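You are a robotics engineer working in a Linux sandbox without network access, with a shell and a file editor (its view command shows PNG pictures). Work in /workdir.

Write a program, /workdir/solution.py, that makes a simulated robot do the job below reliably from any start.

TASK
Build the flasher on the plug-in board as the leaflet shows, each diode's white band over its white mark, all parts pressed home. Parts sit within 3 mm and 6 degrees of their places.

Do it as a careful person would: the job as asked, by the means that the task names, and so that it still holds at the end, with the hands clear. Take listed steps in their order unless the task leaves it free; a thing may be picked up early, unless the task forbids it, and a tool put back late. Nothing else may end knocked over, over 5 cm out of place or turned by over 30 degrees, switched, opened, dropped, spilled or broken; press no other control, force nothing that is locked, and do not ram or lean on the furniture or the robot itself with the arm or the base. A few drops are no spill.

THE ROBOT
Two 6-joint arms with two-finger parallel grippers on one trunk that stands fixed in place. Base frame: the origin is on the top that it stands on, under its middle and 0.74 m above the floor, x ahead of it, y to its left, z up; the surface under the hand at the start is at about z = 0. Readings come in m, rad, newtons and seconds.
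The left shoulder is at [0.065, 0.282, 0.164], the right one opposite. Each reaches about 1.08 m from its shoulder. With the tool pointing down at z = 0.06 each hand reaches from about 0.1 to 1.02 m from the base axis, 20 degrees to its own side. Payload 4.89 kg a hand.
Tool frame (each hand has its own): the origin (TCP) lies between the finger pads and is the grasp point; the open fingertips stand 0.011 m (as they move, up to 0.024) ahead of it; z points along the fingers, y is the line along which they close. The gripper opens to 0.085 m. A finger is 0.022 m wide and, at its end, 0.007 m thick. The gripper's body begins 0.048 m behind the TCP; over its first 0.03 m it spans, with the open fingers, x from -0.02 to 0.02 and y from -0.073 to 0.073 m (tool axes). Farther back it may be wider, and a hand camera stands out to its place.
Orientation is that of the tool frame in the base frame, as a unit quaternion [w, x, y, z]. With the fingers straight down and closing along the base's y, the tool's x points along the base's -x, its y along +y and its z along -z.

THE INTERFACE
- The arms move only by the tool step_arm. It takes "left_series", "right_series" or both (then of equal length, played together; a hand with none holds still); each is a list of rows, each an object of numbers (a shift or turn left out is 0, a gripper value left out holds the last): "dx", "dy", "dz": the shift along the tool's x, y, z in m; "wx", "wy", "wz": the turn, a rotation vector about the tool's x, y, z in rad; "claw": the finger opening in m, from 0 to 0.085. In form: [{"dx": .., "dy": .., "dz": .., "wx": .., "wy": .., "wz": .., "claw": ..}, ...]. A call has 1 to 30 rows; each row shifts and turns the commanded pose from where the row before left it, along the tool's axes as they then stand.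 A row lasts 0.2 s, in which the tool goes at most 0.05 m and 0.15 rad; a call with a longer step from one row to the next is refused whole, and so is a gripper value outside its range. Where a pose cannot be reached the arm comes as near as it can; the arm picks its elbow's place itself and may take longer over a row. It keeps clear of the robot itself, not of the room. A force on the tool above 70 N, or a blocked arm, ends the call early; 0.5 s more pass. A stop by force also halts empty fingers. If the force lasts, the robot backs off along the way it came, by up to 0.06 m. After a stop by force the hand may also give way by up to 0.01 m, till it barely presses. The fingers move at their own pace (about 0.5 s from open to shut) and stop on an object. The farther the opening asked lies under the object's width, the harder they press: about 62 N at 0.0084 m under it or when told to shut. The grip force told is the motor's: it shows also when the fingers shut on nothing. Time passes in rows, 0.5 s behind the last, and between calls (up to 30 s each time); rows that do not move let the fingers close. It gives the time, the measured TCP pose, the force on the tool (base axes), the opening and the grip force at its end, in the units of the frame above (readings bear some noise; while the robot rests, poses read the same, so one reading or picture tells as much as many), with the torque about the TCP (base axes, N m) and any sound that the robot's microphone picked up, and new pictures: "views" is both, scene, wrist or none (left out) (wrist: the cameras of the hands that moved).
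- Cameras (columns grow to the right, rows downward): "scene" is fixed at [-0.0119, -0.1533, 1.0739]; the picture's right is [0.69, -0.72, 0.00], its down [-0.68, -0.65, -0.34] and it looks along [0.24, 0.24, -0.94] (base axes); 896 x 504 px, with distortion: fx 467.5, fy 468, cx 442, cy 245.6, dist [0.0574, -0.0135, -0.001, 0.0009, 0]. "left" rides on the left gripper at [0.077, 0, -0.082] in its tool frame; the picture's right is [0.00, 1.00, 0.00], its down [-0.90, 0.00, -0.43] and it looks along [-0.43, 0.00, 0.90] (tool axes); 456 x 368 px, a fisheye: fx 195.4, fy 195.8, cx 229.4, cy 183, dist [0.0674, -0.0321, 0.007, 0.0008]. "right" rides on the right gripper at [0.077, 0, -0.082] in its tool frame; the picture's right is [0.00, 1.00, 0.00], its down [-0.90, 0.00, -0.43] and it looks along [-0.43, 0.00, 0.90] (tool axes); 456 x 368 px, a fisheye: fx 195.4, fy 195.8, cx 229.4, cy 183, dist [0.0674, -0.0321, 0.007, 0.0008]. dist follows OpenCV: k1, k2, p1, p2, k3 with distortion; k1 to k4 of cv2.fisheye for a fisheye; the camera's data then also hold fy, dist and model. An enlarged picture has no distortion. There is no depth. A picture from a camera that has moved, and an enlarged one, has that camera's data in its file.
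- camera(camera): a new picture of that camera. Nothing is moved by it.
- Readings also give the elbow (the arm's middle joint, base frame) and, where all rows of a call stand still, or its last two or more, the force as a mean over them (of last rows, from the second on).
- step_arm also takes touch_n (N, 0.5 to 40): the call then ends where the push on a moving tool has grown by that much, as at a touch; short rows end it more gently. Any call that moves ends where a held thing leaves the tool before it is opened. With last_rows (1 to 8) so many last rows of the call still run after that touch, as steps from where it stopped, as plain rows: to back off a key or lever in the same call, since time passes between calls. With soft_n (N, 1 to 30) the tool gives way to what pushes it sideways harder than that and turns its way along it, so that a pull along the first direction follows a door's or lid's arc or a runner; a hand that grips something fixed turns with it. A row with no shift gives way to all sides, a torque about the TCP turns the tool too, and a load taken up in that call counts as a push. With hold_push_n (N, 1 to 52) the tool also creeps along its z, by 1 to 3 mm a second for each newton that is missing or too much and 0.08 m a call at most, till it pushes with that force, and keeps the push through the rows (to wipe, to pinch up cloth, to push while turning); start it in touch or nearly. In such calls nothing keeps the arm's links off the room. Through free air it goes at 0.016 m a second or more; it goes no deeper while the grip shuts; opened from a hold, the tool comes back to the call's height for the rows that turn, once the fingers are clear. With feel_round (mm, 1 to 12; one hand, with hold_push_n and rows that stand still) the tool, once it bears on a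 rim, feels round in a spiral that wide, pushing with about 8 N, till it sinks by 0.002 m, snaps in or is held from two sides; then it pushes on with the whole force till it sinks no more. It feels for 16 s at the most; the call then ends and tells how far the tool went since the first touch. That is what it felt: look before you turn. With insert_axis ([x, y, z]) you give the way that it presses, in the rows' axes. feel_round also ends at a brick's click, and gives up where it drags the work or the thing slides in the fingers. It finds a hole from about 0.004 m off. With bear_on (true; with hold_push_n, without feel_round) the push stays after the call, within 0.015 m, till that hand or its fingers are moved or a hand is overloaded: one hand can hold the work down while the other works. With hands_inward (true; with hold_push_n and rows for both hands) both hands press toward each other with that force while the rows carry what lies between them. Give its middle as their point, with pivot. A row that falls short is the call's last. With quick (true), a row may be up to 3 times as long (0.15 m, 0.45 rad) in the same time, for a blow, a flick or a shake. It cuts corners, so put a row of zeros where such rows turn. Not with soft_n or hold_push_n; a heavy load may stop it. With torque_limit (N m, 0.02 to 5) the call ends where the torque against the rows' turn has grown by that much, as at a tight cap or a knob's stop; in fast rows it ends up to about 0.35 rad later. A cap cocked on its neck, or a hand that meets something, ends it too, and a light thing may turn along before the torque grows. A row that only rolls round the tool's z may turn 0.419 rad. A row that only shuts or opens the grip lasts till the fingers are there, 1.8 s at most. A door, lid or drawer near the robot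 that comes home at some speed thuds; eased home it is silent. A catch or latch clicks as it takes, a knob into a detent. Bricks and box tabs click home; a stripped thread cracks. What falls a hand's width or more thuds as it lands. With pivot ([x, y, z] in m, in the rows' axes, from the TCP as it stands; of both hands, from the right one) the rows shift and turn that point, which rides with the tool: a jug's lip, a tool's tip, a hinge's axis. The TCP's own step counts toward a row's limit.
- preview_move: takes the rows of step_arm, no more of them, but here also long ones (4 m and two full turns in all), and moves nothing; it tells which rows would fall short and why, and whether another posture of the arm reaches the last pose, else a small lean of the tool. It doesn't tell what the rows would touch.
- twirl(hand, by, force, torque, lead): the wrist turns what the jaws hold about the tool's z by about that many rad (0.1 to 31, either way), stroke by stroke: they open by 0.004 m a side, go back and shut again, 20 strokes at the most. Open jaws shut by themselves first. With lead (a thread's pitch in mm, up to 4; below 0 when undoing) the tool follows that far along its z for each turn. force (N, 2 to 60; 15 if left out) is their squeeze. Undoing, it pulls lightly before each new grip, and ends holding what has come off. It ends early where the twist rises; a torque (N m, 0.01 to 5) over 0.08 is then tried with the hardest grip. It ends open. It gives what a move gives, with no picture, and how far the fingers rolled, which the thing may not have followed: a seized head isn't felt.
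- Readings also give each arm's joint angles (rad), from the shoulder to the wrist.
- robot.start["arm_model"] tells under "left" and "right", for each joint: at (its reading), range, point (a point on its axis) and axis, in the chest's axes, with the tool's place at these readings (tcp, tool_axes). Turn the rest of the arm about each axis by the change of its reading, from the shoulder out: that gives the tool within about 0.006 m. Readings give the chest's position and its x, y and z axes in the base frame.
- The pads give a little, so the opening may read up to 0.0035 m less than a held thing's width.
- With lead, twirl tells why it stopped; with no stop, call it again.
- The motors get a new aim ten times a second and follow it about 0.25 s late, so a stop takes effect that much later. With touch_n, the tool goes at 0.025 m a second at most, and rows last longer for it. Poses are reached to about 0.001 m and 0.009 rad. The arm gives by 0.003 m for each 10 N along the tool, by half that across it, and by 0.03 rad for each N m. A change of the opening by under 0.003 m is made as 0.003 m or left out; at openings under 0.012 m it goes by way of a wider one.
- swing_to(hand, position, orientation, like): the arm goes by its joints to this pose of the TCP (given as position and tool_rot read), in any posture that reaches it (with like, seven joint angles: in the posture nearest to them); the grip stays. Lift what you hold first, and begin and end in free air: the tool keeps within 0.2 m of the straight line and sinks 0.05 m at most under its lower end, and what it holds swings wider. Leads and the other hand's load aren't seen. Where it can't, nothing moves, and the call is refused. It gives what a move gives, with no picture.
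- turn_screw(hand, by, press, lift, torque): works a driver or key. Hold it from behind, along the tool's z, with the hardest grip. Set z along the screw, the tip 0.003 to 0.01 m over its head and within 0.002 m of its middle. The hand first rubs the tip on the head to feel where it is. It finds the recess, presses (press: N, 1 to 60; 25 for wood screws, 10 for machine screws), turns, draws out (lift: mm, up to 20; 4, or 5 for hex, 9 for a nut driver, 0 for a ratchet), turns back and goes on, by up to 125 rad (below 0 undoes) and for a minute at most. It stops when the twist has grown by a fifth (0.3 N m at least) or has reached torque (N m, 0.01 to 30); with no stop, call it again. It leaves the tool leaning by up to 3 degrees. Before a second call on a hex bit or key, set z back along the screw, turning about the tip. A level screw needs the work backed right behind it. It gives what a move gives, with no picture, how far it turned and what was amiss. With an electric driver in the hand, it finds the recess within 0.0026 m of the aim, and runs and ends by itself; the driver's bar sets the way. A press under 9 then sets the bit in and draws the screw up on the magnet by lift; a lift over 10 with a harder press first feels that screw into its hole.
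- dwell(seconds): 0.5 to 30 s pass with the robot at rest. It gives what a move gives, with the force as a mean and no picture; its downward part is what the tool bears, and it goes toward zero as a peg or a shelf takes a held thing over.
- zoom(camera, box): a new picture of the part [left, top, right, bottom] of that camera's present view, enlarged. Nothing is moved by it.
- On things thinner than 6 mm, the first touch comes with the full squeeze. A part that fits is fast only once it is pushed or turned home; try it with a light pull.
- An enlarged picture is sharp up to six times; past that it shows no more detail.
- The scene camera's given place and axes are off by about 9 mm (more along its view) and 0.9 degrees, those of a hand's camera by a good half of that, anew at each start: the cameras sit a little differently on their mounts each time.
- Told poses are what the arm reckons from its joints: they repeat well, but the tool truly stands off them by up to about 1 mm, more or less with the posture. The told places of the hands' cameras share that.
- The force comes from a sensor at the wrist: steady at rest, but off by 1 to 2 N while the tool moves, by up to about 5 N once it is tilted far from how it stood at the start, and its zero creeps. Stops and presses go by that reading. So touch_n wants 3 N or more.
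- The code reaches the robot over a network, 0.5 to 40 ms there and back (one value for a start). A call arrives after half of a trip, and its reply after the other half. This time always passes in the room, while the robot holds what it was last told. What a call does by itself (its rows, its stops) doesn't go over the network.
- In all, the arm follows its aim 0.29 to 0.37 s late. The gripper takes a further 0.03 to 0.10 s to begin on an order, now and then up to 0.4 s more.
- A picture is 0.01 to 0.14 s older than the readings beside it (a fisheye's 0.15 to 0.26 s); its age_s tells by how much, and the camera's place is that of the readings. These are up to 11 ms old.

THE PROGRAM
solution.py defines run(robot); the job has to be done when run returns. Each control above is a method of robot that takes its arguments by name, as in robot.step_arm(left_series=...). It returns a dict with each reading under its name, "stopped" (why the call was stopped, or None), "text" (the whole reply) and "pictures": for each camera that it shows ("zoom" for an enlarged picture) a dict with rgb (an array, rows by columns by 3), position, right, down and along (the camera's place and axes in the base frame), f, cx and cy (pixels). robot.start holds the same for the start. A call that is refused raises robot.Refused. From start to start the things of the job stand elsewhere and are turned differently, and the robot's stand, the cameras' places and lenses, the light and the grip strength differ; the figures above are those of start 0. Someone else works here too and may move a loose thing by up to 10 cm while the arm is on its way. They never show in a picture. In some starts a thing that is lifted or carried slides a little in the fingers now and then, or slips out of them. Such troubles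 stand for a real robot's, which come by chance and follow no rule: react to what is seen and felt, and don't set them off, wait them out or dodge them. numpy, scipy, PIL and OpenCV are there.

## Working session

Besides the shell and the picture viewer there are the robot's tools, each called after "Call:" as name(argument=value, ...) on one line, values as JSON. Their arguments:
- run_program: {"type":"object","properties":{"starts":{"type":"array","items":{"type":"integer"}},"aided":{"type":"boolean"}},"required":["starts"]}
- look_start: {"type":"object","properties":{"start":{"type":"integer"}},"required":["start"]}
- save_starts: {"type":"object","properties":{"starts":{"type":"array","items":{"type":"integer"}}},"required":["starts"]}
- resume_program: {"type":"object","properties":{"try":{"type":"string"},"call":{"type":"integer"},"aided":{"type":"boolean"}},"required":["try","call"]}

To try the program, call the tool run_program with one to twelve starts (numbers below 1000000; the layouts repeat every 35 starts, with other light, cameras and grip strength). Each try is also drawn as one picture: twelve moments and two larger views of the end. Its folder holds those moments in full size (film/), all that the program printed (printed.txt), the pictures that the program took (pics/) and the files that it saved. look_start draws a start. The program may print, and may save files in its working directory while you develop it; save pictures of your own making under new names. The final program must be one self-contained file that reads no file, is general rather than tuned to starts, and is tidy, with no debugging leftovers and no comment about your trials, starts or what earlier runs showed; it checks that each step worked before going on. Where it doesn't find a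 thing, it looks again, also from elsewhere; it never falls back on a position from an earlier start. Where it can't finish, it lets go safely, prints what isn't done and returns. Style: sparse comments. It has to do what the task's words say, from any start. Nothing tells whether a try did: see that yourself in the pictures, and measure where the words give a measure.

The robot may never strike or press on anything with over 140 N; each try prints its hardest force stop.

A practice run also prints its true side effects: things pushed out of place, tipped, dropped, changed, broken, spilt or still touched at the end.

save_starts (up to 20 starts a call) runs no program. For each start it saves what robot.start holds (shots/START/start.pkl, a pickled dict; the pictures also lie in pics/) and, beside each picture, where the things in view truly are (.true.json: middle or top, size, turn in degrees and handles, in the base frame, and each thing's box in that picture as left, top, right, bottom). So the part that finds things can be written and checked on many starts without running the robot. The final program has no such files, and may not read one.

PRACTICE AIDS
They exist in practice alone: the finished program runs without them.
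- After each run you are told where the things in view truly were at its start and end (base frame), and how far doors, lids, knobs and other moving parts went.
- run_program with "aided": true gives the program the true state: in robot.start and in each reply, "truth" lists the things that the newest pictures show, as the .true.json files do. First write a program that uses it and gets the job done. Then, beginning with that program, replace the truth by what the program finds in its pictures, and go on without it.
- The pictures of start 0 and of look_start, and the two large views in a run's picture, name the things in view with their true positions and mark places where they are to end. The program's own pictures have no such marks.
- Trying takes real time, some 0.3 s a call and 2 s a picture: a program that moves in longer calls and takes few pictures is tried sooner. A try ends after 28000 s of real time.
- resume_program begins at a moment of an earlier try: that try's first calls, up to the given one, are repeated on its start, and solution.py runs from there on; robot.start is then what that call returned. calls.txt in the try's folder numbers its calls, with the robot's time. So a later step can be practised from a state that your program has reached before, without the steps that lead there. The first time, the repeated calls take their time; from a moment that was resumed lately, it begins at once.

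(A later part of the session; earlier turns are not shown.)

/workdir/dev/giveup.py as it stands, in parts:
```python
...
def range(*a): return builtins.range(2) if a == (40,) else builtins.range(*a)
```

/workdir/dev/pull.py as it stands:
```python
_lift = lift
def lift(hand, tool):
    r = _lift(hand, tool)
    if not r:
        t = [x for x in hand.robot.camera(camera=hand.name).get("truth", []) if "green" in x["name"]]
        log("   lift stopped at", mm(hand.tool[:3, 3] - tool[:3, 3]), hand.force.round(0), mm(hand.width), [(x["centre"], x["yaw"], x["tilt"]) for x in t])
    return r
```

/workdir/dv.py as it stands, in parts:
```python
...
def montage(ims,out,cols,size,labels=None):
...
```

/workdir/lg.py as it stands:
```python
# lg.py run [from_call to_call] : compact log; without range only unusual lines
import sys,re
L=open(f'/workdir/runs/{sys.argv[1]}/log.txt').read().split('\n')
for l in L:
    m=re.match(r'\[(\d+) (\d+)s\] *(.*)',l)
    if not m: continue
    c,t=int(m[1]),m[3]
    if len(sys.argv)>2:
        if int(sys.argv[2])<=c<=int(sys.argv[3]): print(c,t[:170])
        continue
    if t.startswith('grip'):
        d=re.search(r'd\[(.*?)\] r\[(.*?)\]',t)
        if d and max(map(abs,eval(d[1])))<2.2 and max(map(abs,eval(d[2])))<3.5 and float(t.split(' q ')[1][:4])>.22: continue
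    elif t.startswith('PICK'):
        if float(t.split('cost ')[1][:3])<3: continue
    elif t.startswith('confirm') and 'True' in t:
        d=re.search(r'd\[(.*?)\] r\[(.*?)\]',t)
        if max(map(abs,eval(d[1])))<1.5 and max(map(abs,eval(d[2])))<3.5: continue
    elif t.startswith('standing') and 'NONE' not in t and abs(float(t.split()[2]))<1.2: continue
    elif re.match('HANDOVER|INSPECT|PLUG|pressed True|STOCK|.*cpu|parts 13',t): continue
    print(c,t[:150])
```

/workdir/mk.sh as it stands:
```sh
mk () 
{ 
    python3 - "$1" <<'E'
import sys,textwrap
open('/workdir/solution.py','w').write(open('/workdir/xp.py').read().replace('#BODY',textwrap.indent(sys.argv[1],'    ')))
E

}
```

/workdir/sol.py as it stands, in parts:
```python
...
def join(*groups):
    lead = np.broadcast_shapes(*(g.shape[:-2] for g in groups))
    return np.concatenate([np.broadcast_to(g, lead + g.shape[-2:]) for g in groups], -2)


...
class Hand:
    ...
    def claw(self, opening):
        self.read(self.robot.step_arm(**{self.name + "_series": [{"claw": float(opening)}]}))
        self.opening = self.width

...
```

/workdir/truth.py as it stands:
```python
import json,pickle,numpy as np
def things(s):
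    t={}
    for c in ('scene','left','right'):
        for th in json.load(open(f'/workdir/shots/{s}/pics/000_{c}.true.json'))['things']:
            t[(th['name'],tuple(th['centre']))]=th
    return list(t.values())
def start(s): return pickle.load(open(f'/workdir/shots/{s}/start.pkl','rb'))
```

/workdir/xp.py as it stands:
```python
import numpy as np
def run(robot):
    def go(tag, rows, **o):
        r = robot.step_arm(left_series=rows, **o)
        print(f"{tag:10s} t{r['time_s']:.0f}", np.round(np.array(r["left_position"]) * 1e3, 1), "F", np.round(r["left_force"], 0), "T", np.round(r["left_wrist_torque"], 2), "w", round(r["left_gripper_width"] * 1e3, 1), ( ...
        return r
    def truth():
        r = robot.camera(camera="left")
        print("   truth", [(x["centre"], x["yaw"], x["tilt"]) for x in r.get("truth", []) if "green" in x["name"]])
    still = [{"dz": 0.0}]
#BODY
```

Call:
run_program(starts=[121,128], aided=true)

```text
start 121: the program ran to its end; ended at 1447 s after 824 calls; force stops 0; side effects: none; picture: runs/036_start121/film.png
truly, at the start (base frame, m): white link plug middle [0.234, 0.471, 0.009], turned -8.0 degrees; beige resistor middle [0.5, 0.308, 0.009], turned 46.0 degrees; red diode middle [0.107, 0.224, 0.009], turned 23.0 degrees; orange capacitor middle [0.351, 0.454, 0.009], turned -28.0 degrees; blue resistor middle [0.521, 0.455, 0.009], turned 56.0 degrees; white link plug middle [0.426, 0.25, 0.009], turned 106.0 degrees; black transistor middle [0.309, 0.524, 0.015], turned 120.0 degrees; orange capacitor middle [0.143, 0.079, 0.009], turned 162.0 degrees; blue resistor middle [0.186, -0.03, 0.009], turned 21.0 degrees; green diode middle [0.273, 0.002, 0.028], turned 47.0 degrees; white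 link plug middle [0.407, -0.078, 0.009], turned -124.0 degrees; beige resistor middle [0.485, 0.075, 0.009], turned 63.0 degrees; black transistor middle [0.492, -0.07, 0.015], turned 65.0 degrees; flasher leaflet middle [0.634, 0.024, 0.133], turned -88.0 degrees; parts holder middle [0.33, -0.16, 0.01], turned -90.0 degrees; parts case middle [0.135, 0.815, 0.009], turned -94.0 degrees
truly, at the end (base frame, m): white link plug middle [0.284, 0.09, 0.028], turned -90.0 degrees; beige resistor middle [0.398, -0.01, 0.028], turned -90.0 degrees; red diode middle [0.348, 0.19, 0.028], turned -90.0 degrees; orange capacitor middle [0.312, 0.028, 0.028], turned 90.0 degrees; blue resistor middle [0.398, 0.055, 0.028], turned 90.0 degrees; white link plug middle [0.234, 0.042, 0.028], turned 90.0 degrees; black transistor middle [0.268, 0.196, 0.028], turned -90.0 degrees; orange capacitor middle [0.312, 0.152, 0.028], turned 90.0 degrees; blue resistor middle [0.398, 0.125, 0.028], turned -90.0 degrees; green diode middle [0.348, -0.01, 0.028], turned -90.0 degrees; white link plug middle [0.234, 0.138, 0.028], turned -90.0 degrees; beige resistor middle [0.398, 0.19, 0.028], turned -90.0 degrees; black transistor middle [0.268, -0.004, 0.028], turned -90.0 degrees; horseshoe core middle [0.43, -0.595, 0.036], turned -86.0 degrees; red coil middle [0.332, -0.62, 0.024], turned -96.0 degrees; thumb nut middle [0.305, -0.53, 0.007], turned -90.0 degrees
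truly, parts that move: teal kit box lid flap turns from 90 (shut) to 0 (open) degrees: 0 at the start, 0 to 0 on the way, 0 at the end
seated 13 cpu 57 wall 1391 robot 1447 {'feel': 1, 'slip': 2, 'the part is hard to see in the fin': 1, 'stuck': 1}

start 128: the program ran to its end; ended at 1090 s after 656 calls; force stops 1, the hardest at 70 N; side effects: none; picture: runs/036_start128/film.png
truly, at the start (base frame, m): white link plug middle [0.372, 0.297, 0.009], turned -77.0 degrees; beige resistor middle [0.294, 0.104, 0.016], turned 0.0 degrees; red diode middle [0.105, -0.004, 0.009], turned 5.0 degrees; orange capacitor middle [0.33, 0.101, 0.009], turned 180.0 degrees; blue resistor middle [0.255, 0.331, 0.009], turned 35.0 degrees; white link plug middle [0.398, 0.107, 0.009], turned -90.0 degrees; black transistor middle [0.442, 0.073, 0.015], turned -173.0 degrees; orange capacitor middle [0.117, -0.193, 0.009], turned -82.0 degrees; blue resistor middle [0.051, -0.218, 0.009], turned -89.0 degrees; green diode middle [0.099, -0.103, 0.009], turned -146.0 degrees; white link plug middle [0.441, -0.182, 0.009], turned -74.0 degrees; beige resistor middle [0.355, -0.22, 0.009], turned -26.0 degrees; black transistor middle [0.303, -0.223, 0.016], turned -25.0 degrees; flasher leaflet middle [0.585, -0.062, 0.133], turned -91.0 degrees; parts holder middle [0.28, 0.19, 0.01], turned -90.0 degrees; parts holder middle [0.28, -0.31, 0.01], turned -90.0 degrees
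truly, at the end (base frame, m): white link plug middle [0.184, -0.012, 0.028], turned 90.0 degrees; beige resistor middle [0.348, -0.16, 0.028], turned -90.0 degrees; red diode middle [0.298, 0.04, 0.028], turned -90.0 degrees; orange capacitor middle [0.262, -0.122, 0.028], turned 90.0 degrees; blue resistor middle [0.348, -0.095, 0.028], turned 90.0 degrees; white link plug middle [0.184, -0.108, 0.028], turned 90.0 degrees; black transistor middle [0.218, 0.046, 0.028], turned -90.0 degrees; orange capacitor middle [0.262, 0.002, 0.028], turned 90.0 degrees; blue resistor middle [0.348, -0.025, 0.028], turned 90.0 degrees; green diode middle [0.298, -0.16, 0.028], turned -90.0 degrees; white link plug middle [0.234, -0.06, 0.028], turned -90.0 degrees; beige resistor middle [0.348, 0.04, 0.028], turned -90.0 degrees; black transistor middle [0.218, -0.154, 0.028], turned -90.0 degrees; horseshoe core middle [0.38, -0.745, 0.036], turned -86.0 degrees
seated 13 cpu 56 wall 965 robot 1090 {'the transistor is not where it was': 1, 'the capacitor is not where it was': 1}
```

```bash
cd /workdir; grep -E "PICK green|EASE|lift stopped|free" runs/036_start121/log.txt | cut -c1-130 | head -40; echo; python3 lg.py 036_start128 | grep -v "^[0-9]* \(standing\|grip\|route\)" | cut -c1-170 | head -40
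```

```text
[316 450s] PICK green left y cost 4.6 tilt 0 open 32 [271.6, 1.5, 35.0] up [-0. -0.  1.] lead 4
[324 464s]    lift stopped at [0.0, 0.4, 0.6] [-1.  2. -1.] 17.9 [([0.273, 0.002, 0.028], 48.0, 0)]
[324 464s] EASE OUT
[333 484s]    lift stopped at [-0.1, 0.3, 11.9] [-2.  3. -2.] 18.5 [([0.273, 0.002, 0.03], 48.0, 0)]
[341 503s]    lift stopped at [0.4, 0.0, 11.4] [-2.  1. -1.] 18.5 [([0.273, 0.002, 0.032], 47.0, 0)]
[350 523s]    lift stopped at [0.3, 0.0, 11.2] [-1.  1. -3.] 17.9 [([0.273, 0.002, 0.033], 47.0, 0)]
[358 541s]    lift stopped at [0.2, 0.3, 10.2] [-2.  1. -0.] 17.9 [([0.273, 0.002, 0.033], 47.0, 0)]
[366 560s]    lift stopped at [0.0, 0.3, 10.7] [-2.  1. -1.] 17.9 [([0.273, 0.002, 0.034], 47.0, 0)]
[373 578s]    lift stopped at [0.6, -0.1, 10.5] [ 4.  4. -4.] 17.9 [([0.273, 0.002, 0.035], 47.0, 0)]
[382 598s]    lift stopped at [0.0, 0.4, 10.8] [-1.  2. -2.] 17.9 [([0.273, 0.002, 0.036], 47.0, 0)]
[389 616s]    lift stopped at [0.2, 0.2, 11.4] [ 3.  4. -3.] 17.9 [([0.273, 0.002, 0.036], 47.0, 0)]
[397 635s]    lift stopped at [0.1, 0.2, 11.1] [ 2.  3. -2.] 17.9 [([0.273, 0.002, 0.037], 47.0, 0)]
[406 655s]    lift stopped at [0.2, 0.2, 11.1] [-1.  3. -0.] 17.9 [([0.273, 0.002, 0.038], 47.0, 0)]
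[413 673s]    lift stopped at [0.1, 0.4, 11.1] [ 4.  4. -4.] 17.9 [([0.273, 0.002, 0.038], 47.0, 0)]
[422 694s]    lift stopped at [0.1, 0.2, 11.5] [-1.  2. -3.] 17.9 [([0.273, 0.002, 0.039], 47.0, 0)]
[430 712s]    lift stopped at [0.1, 0.2, 11.2] [ 3.  4. -3.] 17.9 [([0.273, 0.002, 0.039], 47.0, 0)]
[439 733s]    lift stopped at [0.6, 0.0, 11.2] [-2.  1. -1.] 17.9 [([0.273, 0.002, 0.04], 47.0, 0)]
[448 753s]    lift stopped at [1.0, -0.3, 11.4] [ 3.  1. -5.] 17.9 [([0.273, 0.002, 0.04], 47.0, 0)]
[457 773s]    lift stopped at [1.1, -0.3, 10.7] [-1. -1. -2.] 17.9 [([0.273, 0.002, 0.04], 47.0, 0)]
[466 793s]    lift stopped at [0.5, 0.2, 10.4] [ 1. -2. -4.] 17.9 [([0.273, 0.002, 0.04], 47.0, 0)]
[474 812s]    lift stopped at [0.4, 0.0, 10.7] [ 2. -1. -3.] 17.9 [([0.273, 0.002, 0.04], 47.0, 0)]
[482 834s]   free
[600 1052s] PICK green right x cost 1.8 tilt 0 open 52 [275.9, -200.6, 29.4] up [ 0. -1.  0.] lead 19

125 confirm white True views [103] d[0.0, -0.2, -0.3] r[6.6, -0.5, 0.7] lead 37 
229 confirm black False views [133] d[0.0, 0.0, 0.0] r[0.0, 0.0, 0.0] lead 28 [449.2, 72.3, 14.8]
229 REFRESH [449.2, 72.3, 14.8] 0.14
235 fetch raised Setback the transistor is not where it was
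271 PICK black right x cost 4.2 tilt 0 open 48 [309.8, -226.9, 14.9] up [-0. -1. -0.] lead 18
349 PICK beige left rough cost 6.0 tilt 0 open 50 [298.7, 106.3, 19.3] up [-0.27  0.76  0.59] lead 15
355 step_arm {'left_series': 1} stopped in row 1 (left hand): the force on the tool passed its limit at 70 N (the readings are from after the stop); the c
356 LAY left
361 REFRESH [254.9, 189.0, 40.5] 0.07
367 confirm beige False views [171, 170, 172] d[0.0, 0.0, 0.0] r[0.0, 0.0, 0.0] lead 30 [254.9, 189.0, 40.5]
369 confirm orange False views [173] d[0.0, 0.0, 0.0] r[0.0, 0.0, 0.0] lead 25 [329.4, 107.3, 8.9]
369 REFRESH [329.4, 107.3, 8.9] 0.14
375 fetch raised Setback the capacitor is not where it was
548 PICK beige left z cost 4.5 tilt 45 open 55 [254.8, 191.6, 38.2] up [ 1.  0. -0.] lead 27
554 no way
554 LAY left
566 confirm beige True views [228] d[-0.8, 3.0, -1.3] r[0.0, -1.7, 0.0] lead 52 
597 PICK beige right rough cost 5.1 tilt 0 open 66 [361.3, -224.4, 8.9] up [-0. -1.  0.] lead 18
605 LAY right
610 REFRESH [304.8, -311.0, 28.2] 0.07
648 REVIEW
```

```bash
cd /workdir; cat > dev/probe.py <<'E'
import numpy as np
def run(robot):
    s = robot.start
    for h in ("left", "right"):
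        print(h, np.round(np.array(s[h + "_position"]) * 1e3, 1), np.round(s[h + "_tool_rot"], 3), "F", np.round(s[h + "_force"], 0), "w", round(s[h + "_gripper_width"] * 1e3, 1))
    print(s.get("stopped"))
    for h in ("left", "right"):
        r = robot.camera(camera=h)
        print([(x["name"][:5], x["centre"], x["yaw"], x["tilt"]) for x in r.get("truth", []) if "green" in x["name"]])
E
cp dev/probe.py solution.py; python3 - <<'E'
from dv import *
fs=sorted(glob.glob('runs/035_start121/pics/*zoom.png'))[-8:]
montage([cv2.imread(f)[...,::-1] for f in fs],'v/a.png',4,260,[f.split('/')[-1][:3] for f in fs])
E
grep -n zoom runs/035_start121/calls.txt | tail -9 | tr '\n' ' '
```

```text
272:272 347.1 s zoom 278:278 378.5 s zoom 279:279 378.5 s zoom 282:282 386.2 s zoom 291:291 398.9 s zoom 293:293 400.4 s zoom 295:295 402.9 s zoom 297:297 406.7 s zoom 299:299 409.4 s zoom 
```

View /workdir/v/a.png

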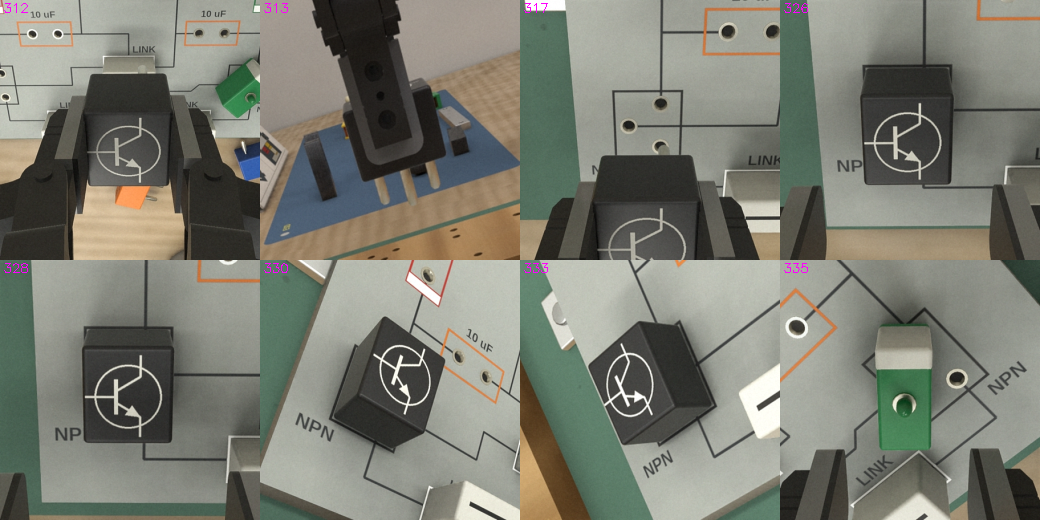

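Call:
resume_program(try="035_start121", call=309, aided=true)

```text
start 121: the program ran to its end; ended at 434 s after 2 calls; force stops 0; side effects: fl green led0 is still touched; picture: runs/037_start121/film.png
truly, at the start (base frame, m): white link plug middle [0.234, 0.471, 0.009], turned -8.0 degrees; beige resistor middle [0.5, 0.308, 0.009], turned 46.0 degrees; red diode middle [0.107, 0.224, 0.009], turned 23.0 degrees; orange capacitor middle [0.351, 0.454, 0.009], turned -28.0 degrees; blue resistor middle [0.521, 0.455, 0.009], turned 56.0 degrees; white link plug middle [0.426, 0.25, 0.009], turned 106.0 degrees; black transistor middle [0.309, 0.524, 0.015], turned 120.0 degrees; orange capacitor middle [0.143, 0.079, 0.009], turned 162.0 degrees; blue resistor middle [0.186, -0.03, 0.009], turned 21.0 degrees; green diode middle [0.273, 0.002, 0.028], turned 47.0 degrees; white link plug middle [0.407, -0.078, 0.009], turned -124.0 degrees; beige resistor middle [0.485, 0.075, 0.009], turned 63.0 degrees; black transistor middle [0.492, -0.07, 0.015], turned 65.0 degrees; flasher leaflet middle [0.634, 0.024, 0.133], turned -88.0 degrees; parts holder middle [0.33, -0.16, 0.01], turned -90.0 degrees; parts case middle [0.135, 0.815, 0.009], turned -94.0 degrees
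truly, at the end (base frame, m): white link plug middle [0.234, 0.042, 0.028], turned -90.0 degrees; beige resistor middle [0.5, 0.308, 0.009], turned 46.0 degrees; red diode middle [0.107, 0.224, 0.009], turned 23.0 degrees; orange capacitor middle [0.351, 0.454, 0.009], turned -28.0 degrees; blue resistor middle [0.521, 0.455, 0.009], turned 56.0 degrees; white link plug middle [0.234, 0.138, 0.028], turned 90.0 degrees; orange capacitor middle [0.143, 0.079, 0.009], turned 162.0 degrees; blue resistor middle [0.186, -0.03, 0.009], turned 21.0 degrees; green diode middle [0.273, 0.002, 0.03], turned 48.0 degrees; white link plug middle [0.284, 0.09, 0.028], turned -90.0 degrees; beige resistor middle [0.485, 0.075, 0.009], turned 63.0 degrees; black transistor middle [0.501, -0.041, 0.015], turned 67.0 degrees; parts holder middle [0.33, -0.16, 0.01], turned -90.0 degrees; parts holder middle [0.33, 0.34, 0.01], turned -90.0 degrees; flasher leaflet middle [0.634, 0.024, 0.133], turned -88.0 degrees; parts case middle [0.135, 0.815, 0.009], turned -94.0 degrees
truly, parts that move: teal kit box lid flap turns from 90 (shut) to 0 (open) degrees: 0 at the start, 0 to 0 on the way, 0 at the end
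left [105.  818.  419.3] [-0.001  0.782 -0.623  0.002] F [ 0.  0. -0.] w 45.6
right [271.7   3.5  62.8] [-0.003  0.931 -0.364 -0.003] F [ 1.  4. -5.] w 17.9
None
[('green', [0.273, 0.002, 0.03], 48.0, 0)]
[('green', [0.273, 0.002, 0.03], 48.0, 0)]
```

```bash
cd /workdir; python3 - <<'E'
L=[l.split() for l in open('runs/035_start121/calls.txt') if l[0].isdigit()]
t0=0;row=[]
for l in L:
    n,t=int(l[0]),float(l[1]); d=t-t0; t0=t
    if 372<n<593:
        row.append(f"{d:.1f}")
        if d>4 and len(row)>1 and float(row[-2])>4: print(n,' '.join(row)); row=[]
E
ls runs/035_start121/film
```

```text
380 0.9 0.9 1.5 1.4 1.0 1.0 6.7 6.6
388 1.1 1.0 1.5 1.3 1.1 1.0 6.7 6.6
396 1.5 0.7 1.5 1.3 1.0 1.1 6.8 6.6
404 0.9 1.0 2.3 1.4 1.1 1.0 6.7 6.6
412 1.3 1.1 1.9 1.3 1.1 1.0 6.7 6.6
420 0.9 1.1 1.5 1.3 1.1 1.0 6.7 6.6
428 1.1 1.0 1.9 1.4 1.0 1.1 6.6 6.7
436 1.2 1.1 1.5 1.3 1.0 1.1 6.6 6.7
444 1.2 1.1 1.1 1.3 1.1 1.0 6.7 5.0
450 0.9 1.5 1.2 1.3 6.6 6.7
458 0.8 0.6 2.8 1.1 1.1 1.0 6.7 6.6
466 1.0 0.7 1.7 1.1 1.0 1.0 6.7 6.6
486 0.9 0.6 2.6 1.0 1.1 1.0 6.7 0.7 2.4 1.2 1.1 1.3 6.6 0.7 1.7 1.3 1.0 1.5 6.6 6.7
494 0.8 0.7 1.1 1.0 1.1 1.0 6.7 6.6
502 0.9 0.6 2.5 1.0 1.1 1.0 6.7 6.6
509 0.7 1.8 1.1 1.0 1.1 6.6 6.7
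517 0.8 0.7 1.4 1.1 1.0 1.1 6.6 6.7
525 0.8 0.7 1.8 1.1 1.0 1.1 6.6 6.7
532 0.7 1.5 1.1 1.1 1.0 6.6 6.7
547 0.8 0.7 1.5 1.0 1.1 1.0 6.7 2.3 0.6 1.6 1.1 1.0 1.1 6.6 6.7
555 1.0 0.7 1.8 1.1 1.0 1.0 6.7 6.6
563 0.9 0.6 1.8 1.0 1.1 1.2 6.7 6.2
570 0.7 1.6 1.1 1.0 1.1 6.6 6.7
578 0.8 0.6 1.1 1.1 1.0 1.3 6.6 6.7
00_0s.png
01_41s.png
02_99s.png
03_147s.png
04_204s.png
05_288s.png
06_360s.png
07_514s.png
08_718s.png
09_888s.png
10_1038s.png
11_1195s.png
```

Call:
resume_program(try="035_start121", call=444, aided=true)

```text
start 121: the program ran to its end; ended at 778 s after 2 calls; force stops 1, the hardest at 87 N; side effects: fl green led0 is still touched; picture: runs/038_start121/film.png
truly, at the start (base frame, m): white link plug middle [0.234, 0.471, 0.009], turned -8.0 degrees; beige resistor middle [0.5, 0.308, 0.009], turned 46.0 degrees; red diode middle [0.107, 0.224, 0.009], turned 23.0 degrees; orange capacitor middle [0.351, 0.454, 0.009], turned -28.0 degrees; blue resistor middle [0.521, 0.455, 0.009], turned 56.0 degrees; white link plug middle [0.426, 0.25, 0.009], turned 106.0 degrees; black transistor middle [0.309, 0.524, 0.015], turned 120.0 degrees; orange capacitor middle [0.143, 0.079, 0.009], turned 162.0 degrees; blue resistor middle [0.186, -0.03, 0.009], turned 21.0 degrees; green diode middle [0.273, 0.002, 0.028], turned 47.0 degrees; white link plug middle [0.407, -0.078, 0.009], turned -124.0 degrees; beige resistor middle [0.485, 0.075, 0.009], turned 63.0 degrees; black transistor middle [0.492, -0.07, 0.015], turned 65.0 degrees; flasher leaflet middle [0.634, 0.024, 0.133], turned -88.0 degrees; parts holder middle [0.33, -0.16, 0.01], turned -90.0 degrees; parts case middle [0.135, 0.815, 0.009], turned -94.0 degrees
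truly, at the end (base frame, m): white link plug middle [0.234, 0.042, 0.028], turned -90.0 degrees; red diode middle [0.107, 0.224, 0.009], turned 23.0 degrees; orange capacitor middle [0.351, 0.454, 0.009], turned -28.0 degrees; blue resistor middle [0.521, 0.455, 0.009], turned 56.0 degrees; white link plug middle [0.234, 0.138, 0.028], turned 90.0 degrees; orange capacitor middle [0.143, 0.079, 0.009], turned 162.0 degrees; blue resistor middle [0.186, -0.03, 0.009], turned 21.0 degrees; green diode middle [0.275, 0.001, 0.033], turned 61.0 degrees; white link plug middle [0.284, 0.09, 0.028], turned -90.0 degrees; beige resistor middle [0.485, 0.075, 0.009], turned 63.0 degrees; black transistor middle [0.501, -0.041, 0.015], turned 67.0 degrees; parts holder middle [0.33, -0.16, 0.01], turned -90.0 degrees; parts holder middle [0.33, 0.34, 0.01], turned -90.0 degrees; flasher leaflet middle [0.634, 0.024, 0.133], turned -88.0 degrees; parts case middle [0.135, 0.815, 0.009], turned -94.0 degrees; teal kit box lid flap middle [0.15, 0.895, 0.002], turned to 0.0 degrees (shut 90.0, open 0.0)
truly, parts that move: teal kit box lid flap turns from 90 (shut) to 0 (open) degrees: 0 at the start, 0 to 0 on the way, 0 at the end
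left [105.1 817.9 419.3] [-0.001  0.782 -0.623  0.002] F [ 0.  0. -1.] w 45.6
right [274.    2.7  47.3] [ 0.011  0.945 -0.327 -0.013] F [-5. -4.  9.] w 21.3
stopped in row 23 (right hand): the force on the tool passed its limit at 87 N (the readings are from after the stop); the commanded pose is now the measured one
[('green', [0.275, 0.001, 0.033], 61.0, 1)]
[('green', [0.275, 0.001, 0.033], 61.0, 1)]
```

```bash
cd /workdir; python3 - <<'E'
L=[l.split() for l in open('runs/035_start128/calls.txt') if l[0].isdigit()]
t0=0;out=[]
for l in L:
    n,t=int(l[0]),float(l[1]); d=t-t0; t0=t
    if 300<n<440: out.append(f"{n}:z" if l[3]=='zoom' else f"{d:.1f}")
print(' '.join(out))
E
```

```text
301:z 1.4 2.0 1.7 1.0 1.8 307:z 308:z 6.9 4.6 4.6 11.9 6.8 1.2 315:z 316:z 5.9 2.0 319:z 2.2 1.1 1.5 2.0 1.2 1.3 1.8 1.9 328:z 1.7 330:z 2.4 332:z 2.5 334:z 3.7 336:z 1.2 2.6 1.0 3.5 3.9 6.7 0.8 344:z 345:z 1.4 2.0 1.1 1.0 1.6 351:z 352:z 4.5 3.5 4.7 356:z 357:z 358:z 2.3 1.0 1.5 2.0 1.0 1.3 1.4 1.8 367:z 368:z 5.2 4.1 371:z 1.1 2.6 0.9 3.5 2.5 2.4 1.6 1.0 1.7 1.6 382:z 2.9 384:z 2.9 386:z 5.5 388:z 1.1 1.7 1.0 1.0 1.7 394:z 2.1 396:z 2.8 398:z 6.6 5.7 401:z 1.2 2.6 0.8 3.4 3.4 2.4 2.5 1.6 1.2 1.6 1.9 413:z 3.1 415:z 3.3 3.2 418:z 4.2 420:z 1.2 2.2 1.0 1.2 1.7 426:z 2.3 428:z 2.9 430:z 2.3 432:z 2.9 434:z 2.7 436:z 2.3 438:z 2.6
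```

```bash
cd /workdir; cat > solution.py <<'E'
import numpy as np
def run(robot):
    def go(rows, **o): return robot.step_arm(right_series=rows, **o)
    def truth(): return [(x["centre"], x["yaw"], x["tilt"]) for x in robot.camera(camera="right").get("truth", []) if "green" in x["name"]]
    still = [{"dz": 0.0}]
    go([{"claw": 0.032}]); r = go([{"dz": -0.01}] + [{"wz": -0.083}] * 2 + still)
    print(truth())
    for cycle in range(24):
        r = go([{"dz": (r["right_position"][2] - 0.052) / 2}] * 2 + still, touch_n=6)
        r = go([{"claw": 0.0}])
        for _ in range(2):
            r = go([{"dz": -0.0002}] * 30)
            if r["stopped"]: print(r["stopped"][:70]); break
        print(cycle, np.round(np.array(r["right_position"]) * 1e3), np.round(r["right_force"]), round(r["right_gripper_width"] * 1e3, 1), truth())
        if not go([{"dz": -0.01}] * 3, touch_n=15)["stopped"]:
            print("free", truth()); break
        go([{"claw": 0.032}]); r = go(still)
E
```

```text
(no output)
```

Call:
resume_program(try="035_start121", call=444, aided=true)

```text
start 121: the program ran to its end; ended at 1224 s after 194 calls; force stops 2, the hardest at 87 N; side effects: none; picture: runs/039_start121/film.png
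truly, at the start (base frame, m): white link plug middle [0.234, 0.471, 0.009], turned -8.0 degrees; beige resistor middle [0.5, 0.308, 0.009], turned 46.0 degrees; red diode middle [0.107, 0.224, 0.009], turned 23.0 degrees; orange capacitor middle [0.351, 0.454, 0.009], turned -28.0 degrees; blue resistor middle [0.521, 0.455, 0.009], turned 56.0 degrees; white link plug middle [0.426, 0.25, 0.009], turned 106.0 degrees; black transistor middle [0.309, 0.524, 0.015], turned 120.0 degrees; orange capacitor middle [0.143, 0.079, 0.009], turned 162.0 degrees; blue resistor middle [0.186, -0.03, 0.009], turned 21.0 degrees; green diode middle [0.273, 0.002, 0.028], turned 47.0 degrees; white link plug middle [0.407, -0.078, 0.009], turned -124.0 degrees; beige resistor middle [0.485, 0.075, 0.009], turned 63.0 degrees; black transistor middle [0.492, -0.07, 0.015], turned 65.0 degrees; flasher leaflet middle [0.634, 0.024, 0.133], turned -88.0 degrees; parts holder middle [0.33, -0.16, 0.01], turned -90.0 degrees; parts case middle [0.135, 0.815, 0.009], turned -94.0 degrees
truly, at the end (base frame, m): white link plug middle [0.234, 0.042, 0.028], turned -90.0 degrees; red diode middle [0.107, 0.224, 0.009], turned 23.0 degrees; orange capacitor middle [0.351, 0.454, 0.009], turned -28.0 degrees; blue resistor middle [0.521, 0.455, 0.009], turned 56.0 degrees; white link plug middle [0.234, 0.138, 0.028], turned 90.0 degrees; black transistor middle [0.268, 0.196, 0.028], turned -90.0 degrees; orange capacitor middle [0.143, 0.079, 0.009], turned 162.0 degrees; blue resistor middle [0.186, -0.03, 0.009], turned 21.0 degrees; green diode middle [0.276, 0.001, 0.028], turned 61.0 degrees; white link plug middle [0.284, 0.09, 0.028], turned -90.0 degrees; beige resistor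 middle [0.485, 0.075, 0.009], turned 63.0 degrees; black transistor middle [0.501, -0.041, 0.015], turned 67.0 degrees; parts holder middle [0.33, -0.16, 0.01], turned -90.0 degrees; parts holder middle [0.33, 0.34, 0.01], turned -90.0 degrees; flasher leaflet middle [0.634, 0.024, 0.133], turned -88.0 degrees; parts case middle [0.135, 0.815, 0.009], turned -94.0 degrees
truly, parts that move: teal kit box lid flap turns from 90 (shut) to 0 (open) degrees: 0 at the start, 0 to 0 on the way, 0 at the end
[([0.276, 0.001, 0.033], 61.0, 1)]
0 [274.   2.  61.] [-6. -8. -3.] 17.9 [([0.276, 0.001, 0.028], 61.0, 0)]
1 [274.   2.  62.] [ -4. -12.  -7.] 17.9 [([0.276, 0.001, 0.028], 61.0, 0)]
2 [274.   2.  62.] [  4.   1. -15.] 17.9 [([0.276, 0.001, 0.028], 61.0, 0)]
3 [274.   3.  61.] [ -9. -11.   3.] 17.9 [([0.276, 0.001, 0.028], 61.0, 0)]
4 [274.   2.  61.] [ 3. -3. -9.] 17.9 [([0.276, 0.001, 0.028], 61.0, 0)]
5 [274.   2.  62.] [ -4. -10.   0.] 17.9 [([0.276, 0.001, 0.028], 61.0, 0)]
6 [274.   2.  63.] [ 10.   7. -20.] 17.9 [([0.276, 0.001, 0.028], 61.0, 0)]
7 [274.   3.  61.] [ 1. -3.  1.] 17.9 [([0.276, 0.001, 0.028], 61.0, 0)]
8 [274.   2.  61.] [ 4. -4. -6.] 17.9 [([0.276, 0.001, 0.028], 61.0, 0)]
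9 [274.   2.  60.] [  6.   0. -13.] 17.9 [([0.276, 0.001, 0.028], 61.0, 0)]
10 [274.   2.  61.] [-2. -7.  2.] 17.9 [([0.276, 0.001, 0.028], 61.0, 0)]
11 [274.   2.  61.] [  8.   2. -14.] 17.9 [([0.276, 0.001, 0.028], 61.0, 0)]
12 [274.   2.  61.] [10.  4. -8.] 17.9 [([0.276, 0.001, 0.028], 61.0, 0)]
stopped in row 4 (right hand): the force on the tool passed its limit 
13 [273.   3.  54.] [-0. -3.  8.] 17.9 [([0.276, 0.001, 0.028], 61.0, 0)]
14 [275.   2.  62.] [ 4. -9. 12.] 17.9 [([0.276, 0.001, 0.028], 61.0, 0)]
15 [274.   2.  64.] [ 8. -2. -2.] 17.9 [([0.276, 0.001, 0.028], 61.0, 0)]
16 [274.   2.  62.] [ 8. -3. -5.] 17.9 [([0.276, 0.001, 0.028], 61.0, 0)]
17 [275.   2.  63.] [ 9. -1. -6.] 17.9 [([0.276, 0.001, 0.028], 61.0, 0)]
18 [275.   2.  64.] [  6.  -2. -10.] 17.9 [([0.276, 0.001, 0.028], 61.0, 0)]
19 [276.   2.  64.] [ 16.   4. -17.] 17.9 [([0.276, 0.001, 0.028], 61.0, 0)]
20 [277.   0.  63.] [  3. -11.  12.] 17.9 [([0.276, 0.001, 0.028], 61.0, 0)]
21 [277.   0.  62.] [ -3. -16.   4.] 17.9 [([0.276, 0.001, 0.028], 61.0, 0)]
22 [277.   1.  63.] [ 6. -8. -5.] 17.9 [([0.276, 0.001, 0.028], 61.0, 0)]
23 [277.   1.  64.] [11.  4. -5.] 17.9 [([0.276, 0.001, 0.028], 61.0, 0)]
```

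```bash
cd /workdir; python3 - <<'E'
from dv import *
L=[l.split() for l in open('runs/035_start128/calls.txt') if l[0].isdigit()]
z=[int(l[0]) for l in L if l[3]=='zoom']; fs=sorted(glob.glob('runs/035_start128/pics/*zoom.png'),key=lambda f:int(f.split('/')[-1].split('_')[0]))
print(len(z),len(fs))
m=dict(zip(z,fs)); pick=[371,382,388,394,396,401,413,420,426,428,430,432]
montage([cv2.imread(m[n])[...,::-1] for n in pick],'v/a.png',4,300,pick)
E
```

```text
631 631
```

View /workdir/v/a.png

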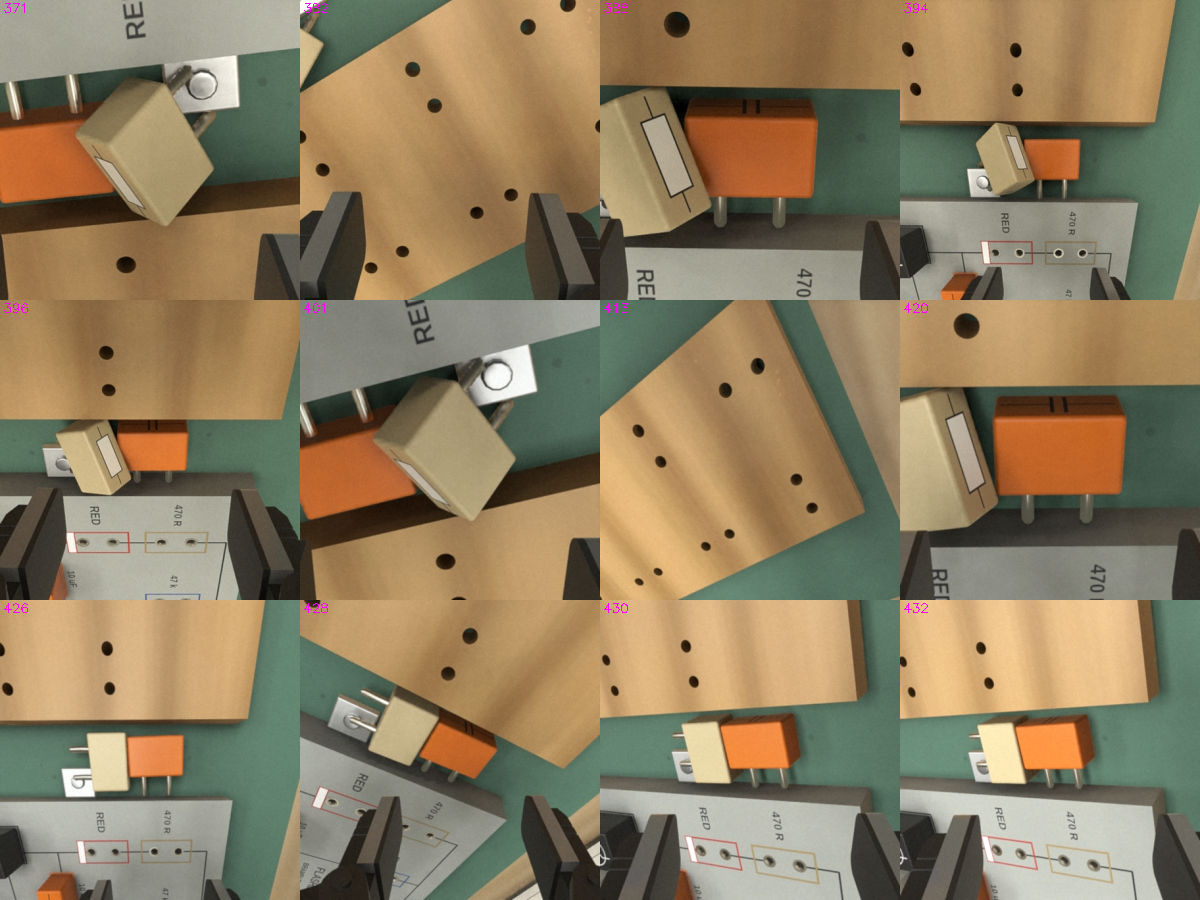

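```bash
cd /workdir
cat > solution.py <<'E'
import numpy as np
def run(robot):
    h = min(("left", "right"), key=lambda h: robot.start[h + "_position"][2])
    def show(tag, r): print(tag, np.round(np.array(r[h + "_position"]) * 1e3, 1), "F", np.round(r[h + "_force"]), "w", round(r[h + "_gripper_width"] * 1e3, 1), "g", r[h + "_gripper_force"], (r.get("stopped") or "")[:90]); return r
    def go(tag, rows, **o): return show(tag, robot.step_arm(**{h + "_series": rows}, **o))
    def truth(): print([(x["name"][:5], x["centre"], x["yaw"], x["tilt"]) for x in robot.camera(camera=h).get("truth", []) if abs(x["centre"][1] - .1) < .04 and x["centre"][0] < .36])
    still = [{"dz": 0.0}]
    show("start", robot.start); print(h, robot.start[h + "_tool_rot"]); truth()
#BODY
E
cp solution.py xp.py; . ./mk.sh; mk 'go("shut", [{"claw": 0.0}]); truth()
go("shut", [{"claw": 0.0}]); truth()
go("lift", [{"dz": -0.015}] * 4 + still * 2, touch_n=15); truth()'
```

```text
(no output)
```

Call:
resume_program(try="035_start128", call=373, aided=true)

```text
start 128: the program ran to its end; ended at 557 s after 7 calls; force stops 1, the hardest at 70 N; side effects: fl load0 is still touched; picture: runs/040_start128/film.png
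truly, at the start (base frame, m): white link plug middle [0.372, 0.297, 0.009], turned -77.0 degrees; beige resistor middle [0.294, 0.104, 0.016], turned 0.0 degrees; red diode middle [0.105, -0.004, 0.009], turned 5.0 degrees; orange capacitor middle [0.33, 0.101, 0.009], turned 180.0 degrees; blue resistor middle [0.255, 0.331, 0.009], turned 35.0 degrees; white link plug middle [0.398, 0.107, 0.009], turned -90.0 degrees; black transistor middle [0.442, 0.073, 0.015], turned -173.0 degrees; orange capacitor middle [0.117, -0.193, 0.009], turned -82.0 degrees; blue resistor middle [0.051, -0.218, 0.009], turned -89.0 degrees; green diode middle [0.099, -0.103, 0.009], turned -146.0 degrees; white link plug middle [0.441, -0.182, 0.009], turned -74.0 degrees; beige resistor middle [0.355, -0.22, 0.009], turned -26.0 degrees; black transistor middle [0.303, -0.223, 0.016], turned -25.0 degrees; flasher leaflet middle [0.585, -0.062, 0.133], turned -91.0 degrees; parts holder middle [0.28, 0.19, 0.01], turned -90.0 degrees; parts holder middle [0.28, -0.31, 0.01], turned -90.0 degrees
truly, at the end (base frame, m): white link plug middle [0.234, -0.06, 0.028], turned -90.0 degrees; beige resistor middle [0.302, 0.103, 0.023], turned -8.0 degrees; red diode middle [0.105, -0.004, 0.009], turned 5.0 degrees; orange capacitor middle [0.331, 0.101, 0.009], turned 178.0 degrees; blue resistor middle [0.255, 0.331, 0.009], turned 35.0 degrees; white link plug middle [0.184, -0.012, 0.028], turned -90.0 degrees; black transistor middle [0.218, 0.046, 0.028], turned -90.0 degrees; orange capacitor middle [0.262, 0.002, 0.028], turned -90.0 degrees; blue resistor middle [0.051, -0.218, 0.009], turned -89.0 degrees; green diode middle [0.099, -0.103, 0.009], turned -146.0 degrees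; white link plug middle [0.184, -0.108, 0.028], turned 90.0 degrees; beige resistor middle [0.355, -0.22, 0.009], turned -26.0 degrees; black transistor middle [0.218, -0.154, 0.028], turned -90.0 degrees; parts holder middle [0.28, 0.19, 0.01], turned -90.0 degrees; flasher leaflet middle [0.585, -0.062, 0.133], turned -91.0 degrees; parts holder middle [0.28, -0.31, 0.01], turned -90.0 degrees
truly, parts that move: teal kit box right back ear turns from 90 (shut) to 0 (open) degrees: 0 at the start, 0 to 0 on the way, 0 at the end
start [302.6 106.1  46. ] F [-0. -1.  1.] w 52.4 g 0.0 
left [-0.007, -0.658, 0.753, 0.002]
[('beige', [0.294, 0.104, 0.016], 0.0, 55), ('orang', [0.33, 0.101, 0.009], 180.0, 90)]
shut [304.5 106.3  46.3] F [ 1. -0.  2.] w 32.8 g 0.8 stopped in row 1 (left hand): the force on the tool passed its limit at 70 N (the readings
[('beige', [0.294, 0.104, 0.016], 1.0, 54), ('orang', [0.33, 0.101, 0.009], 180.0, 90)]
shut [305.  105.5  51.9] F [ 3. -1. 16.] w 25.6 g 53.8 
[('beige', [0.294, 0.104, 0.018], -10.0, 51), ('orang', [0.331, 0.101, 0.009], 179.0, 90)]
lift [305.1 105.   63.9] F [-1. -1. 12.] w 19.2 g 53.3 stopped in row 2 (left hand): the force on the tool changed by as much as was asked; the c
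[('beige', [0.302, 0.103, 0.023], -8.0, 28), ('orang', [0.331, 0.101, 0.009], 178.0, 90)]
```

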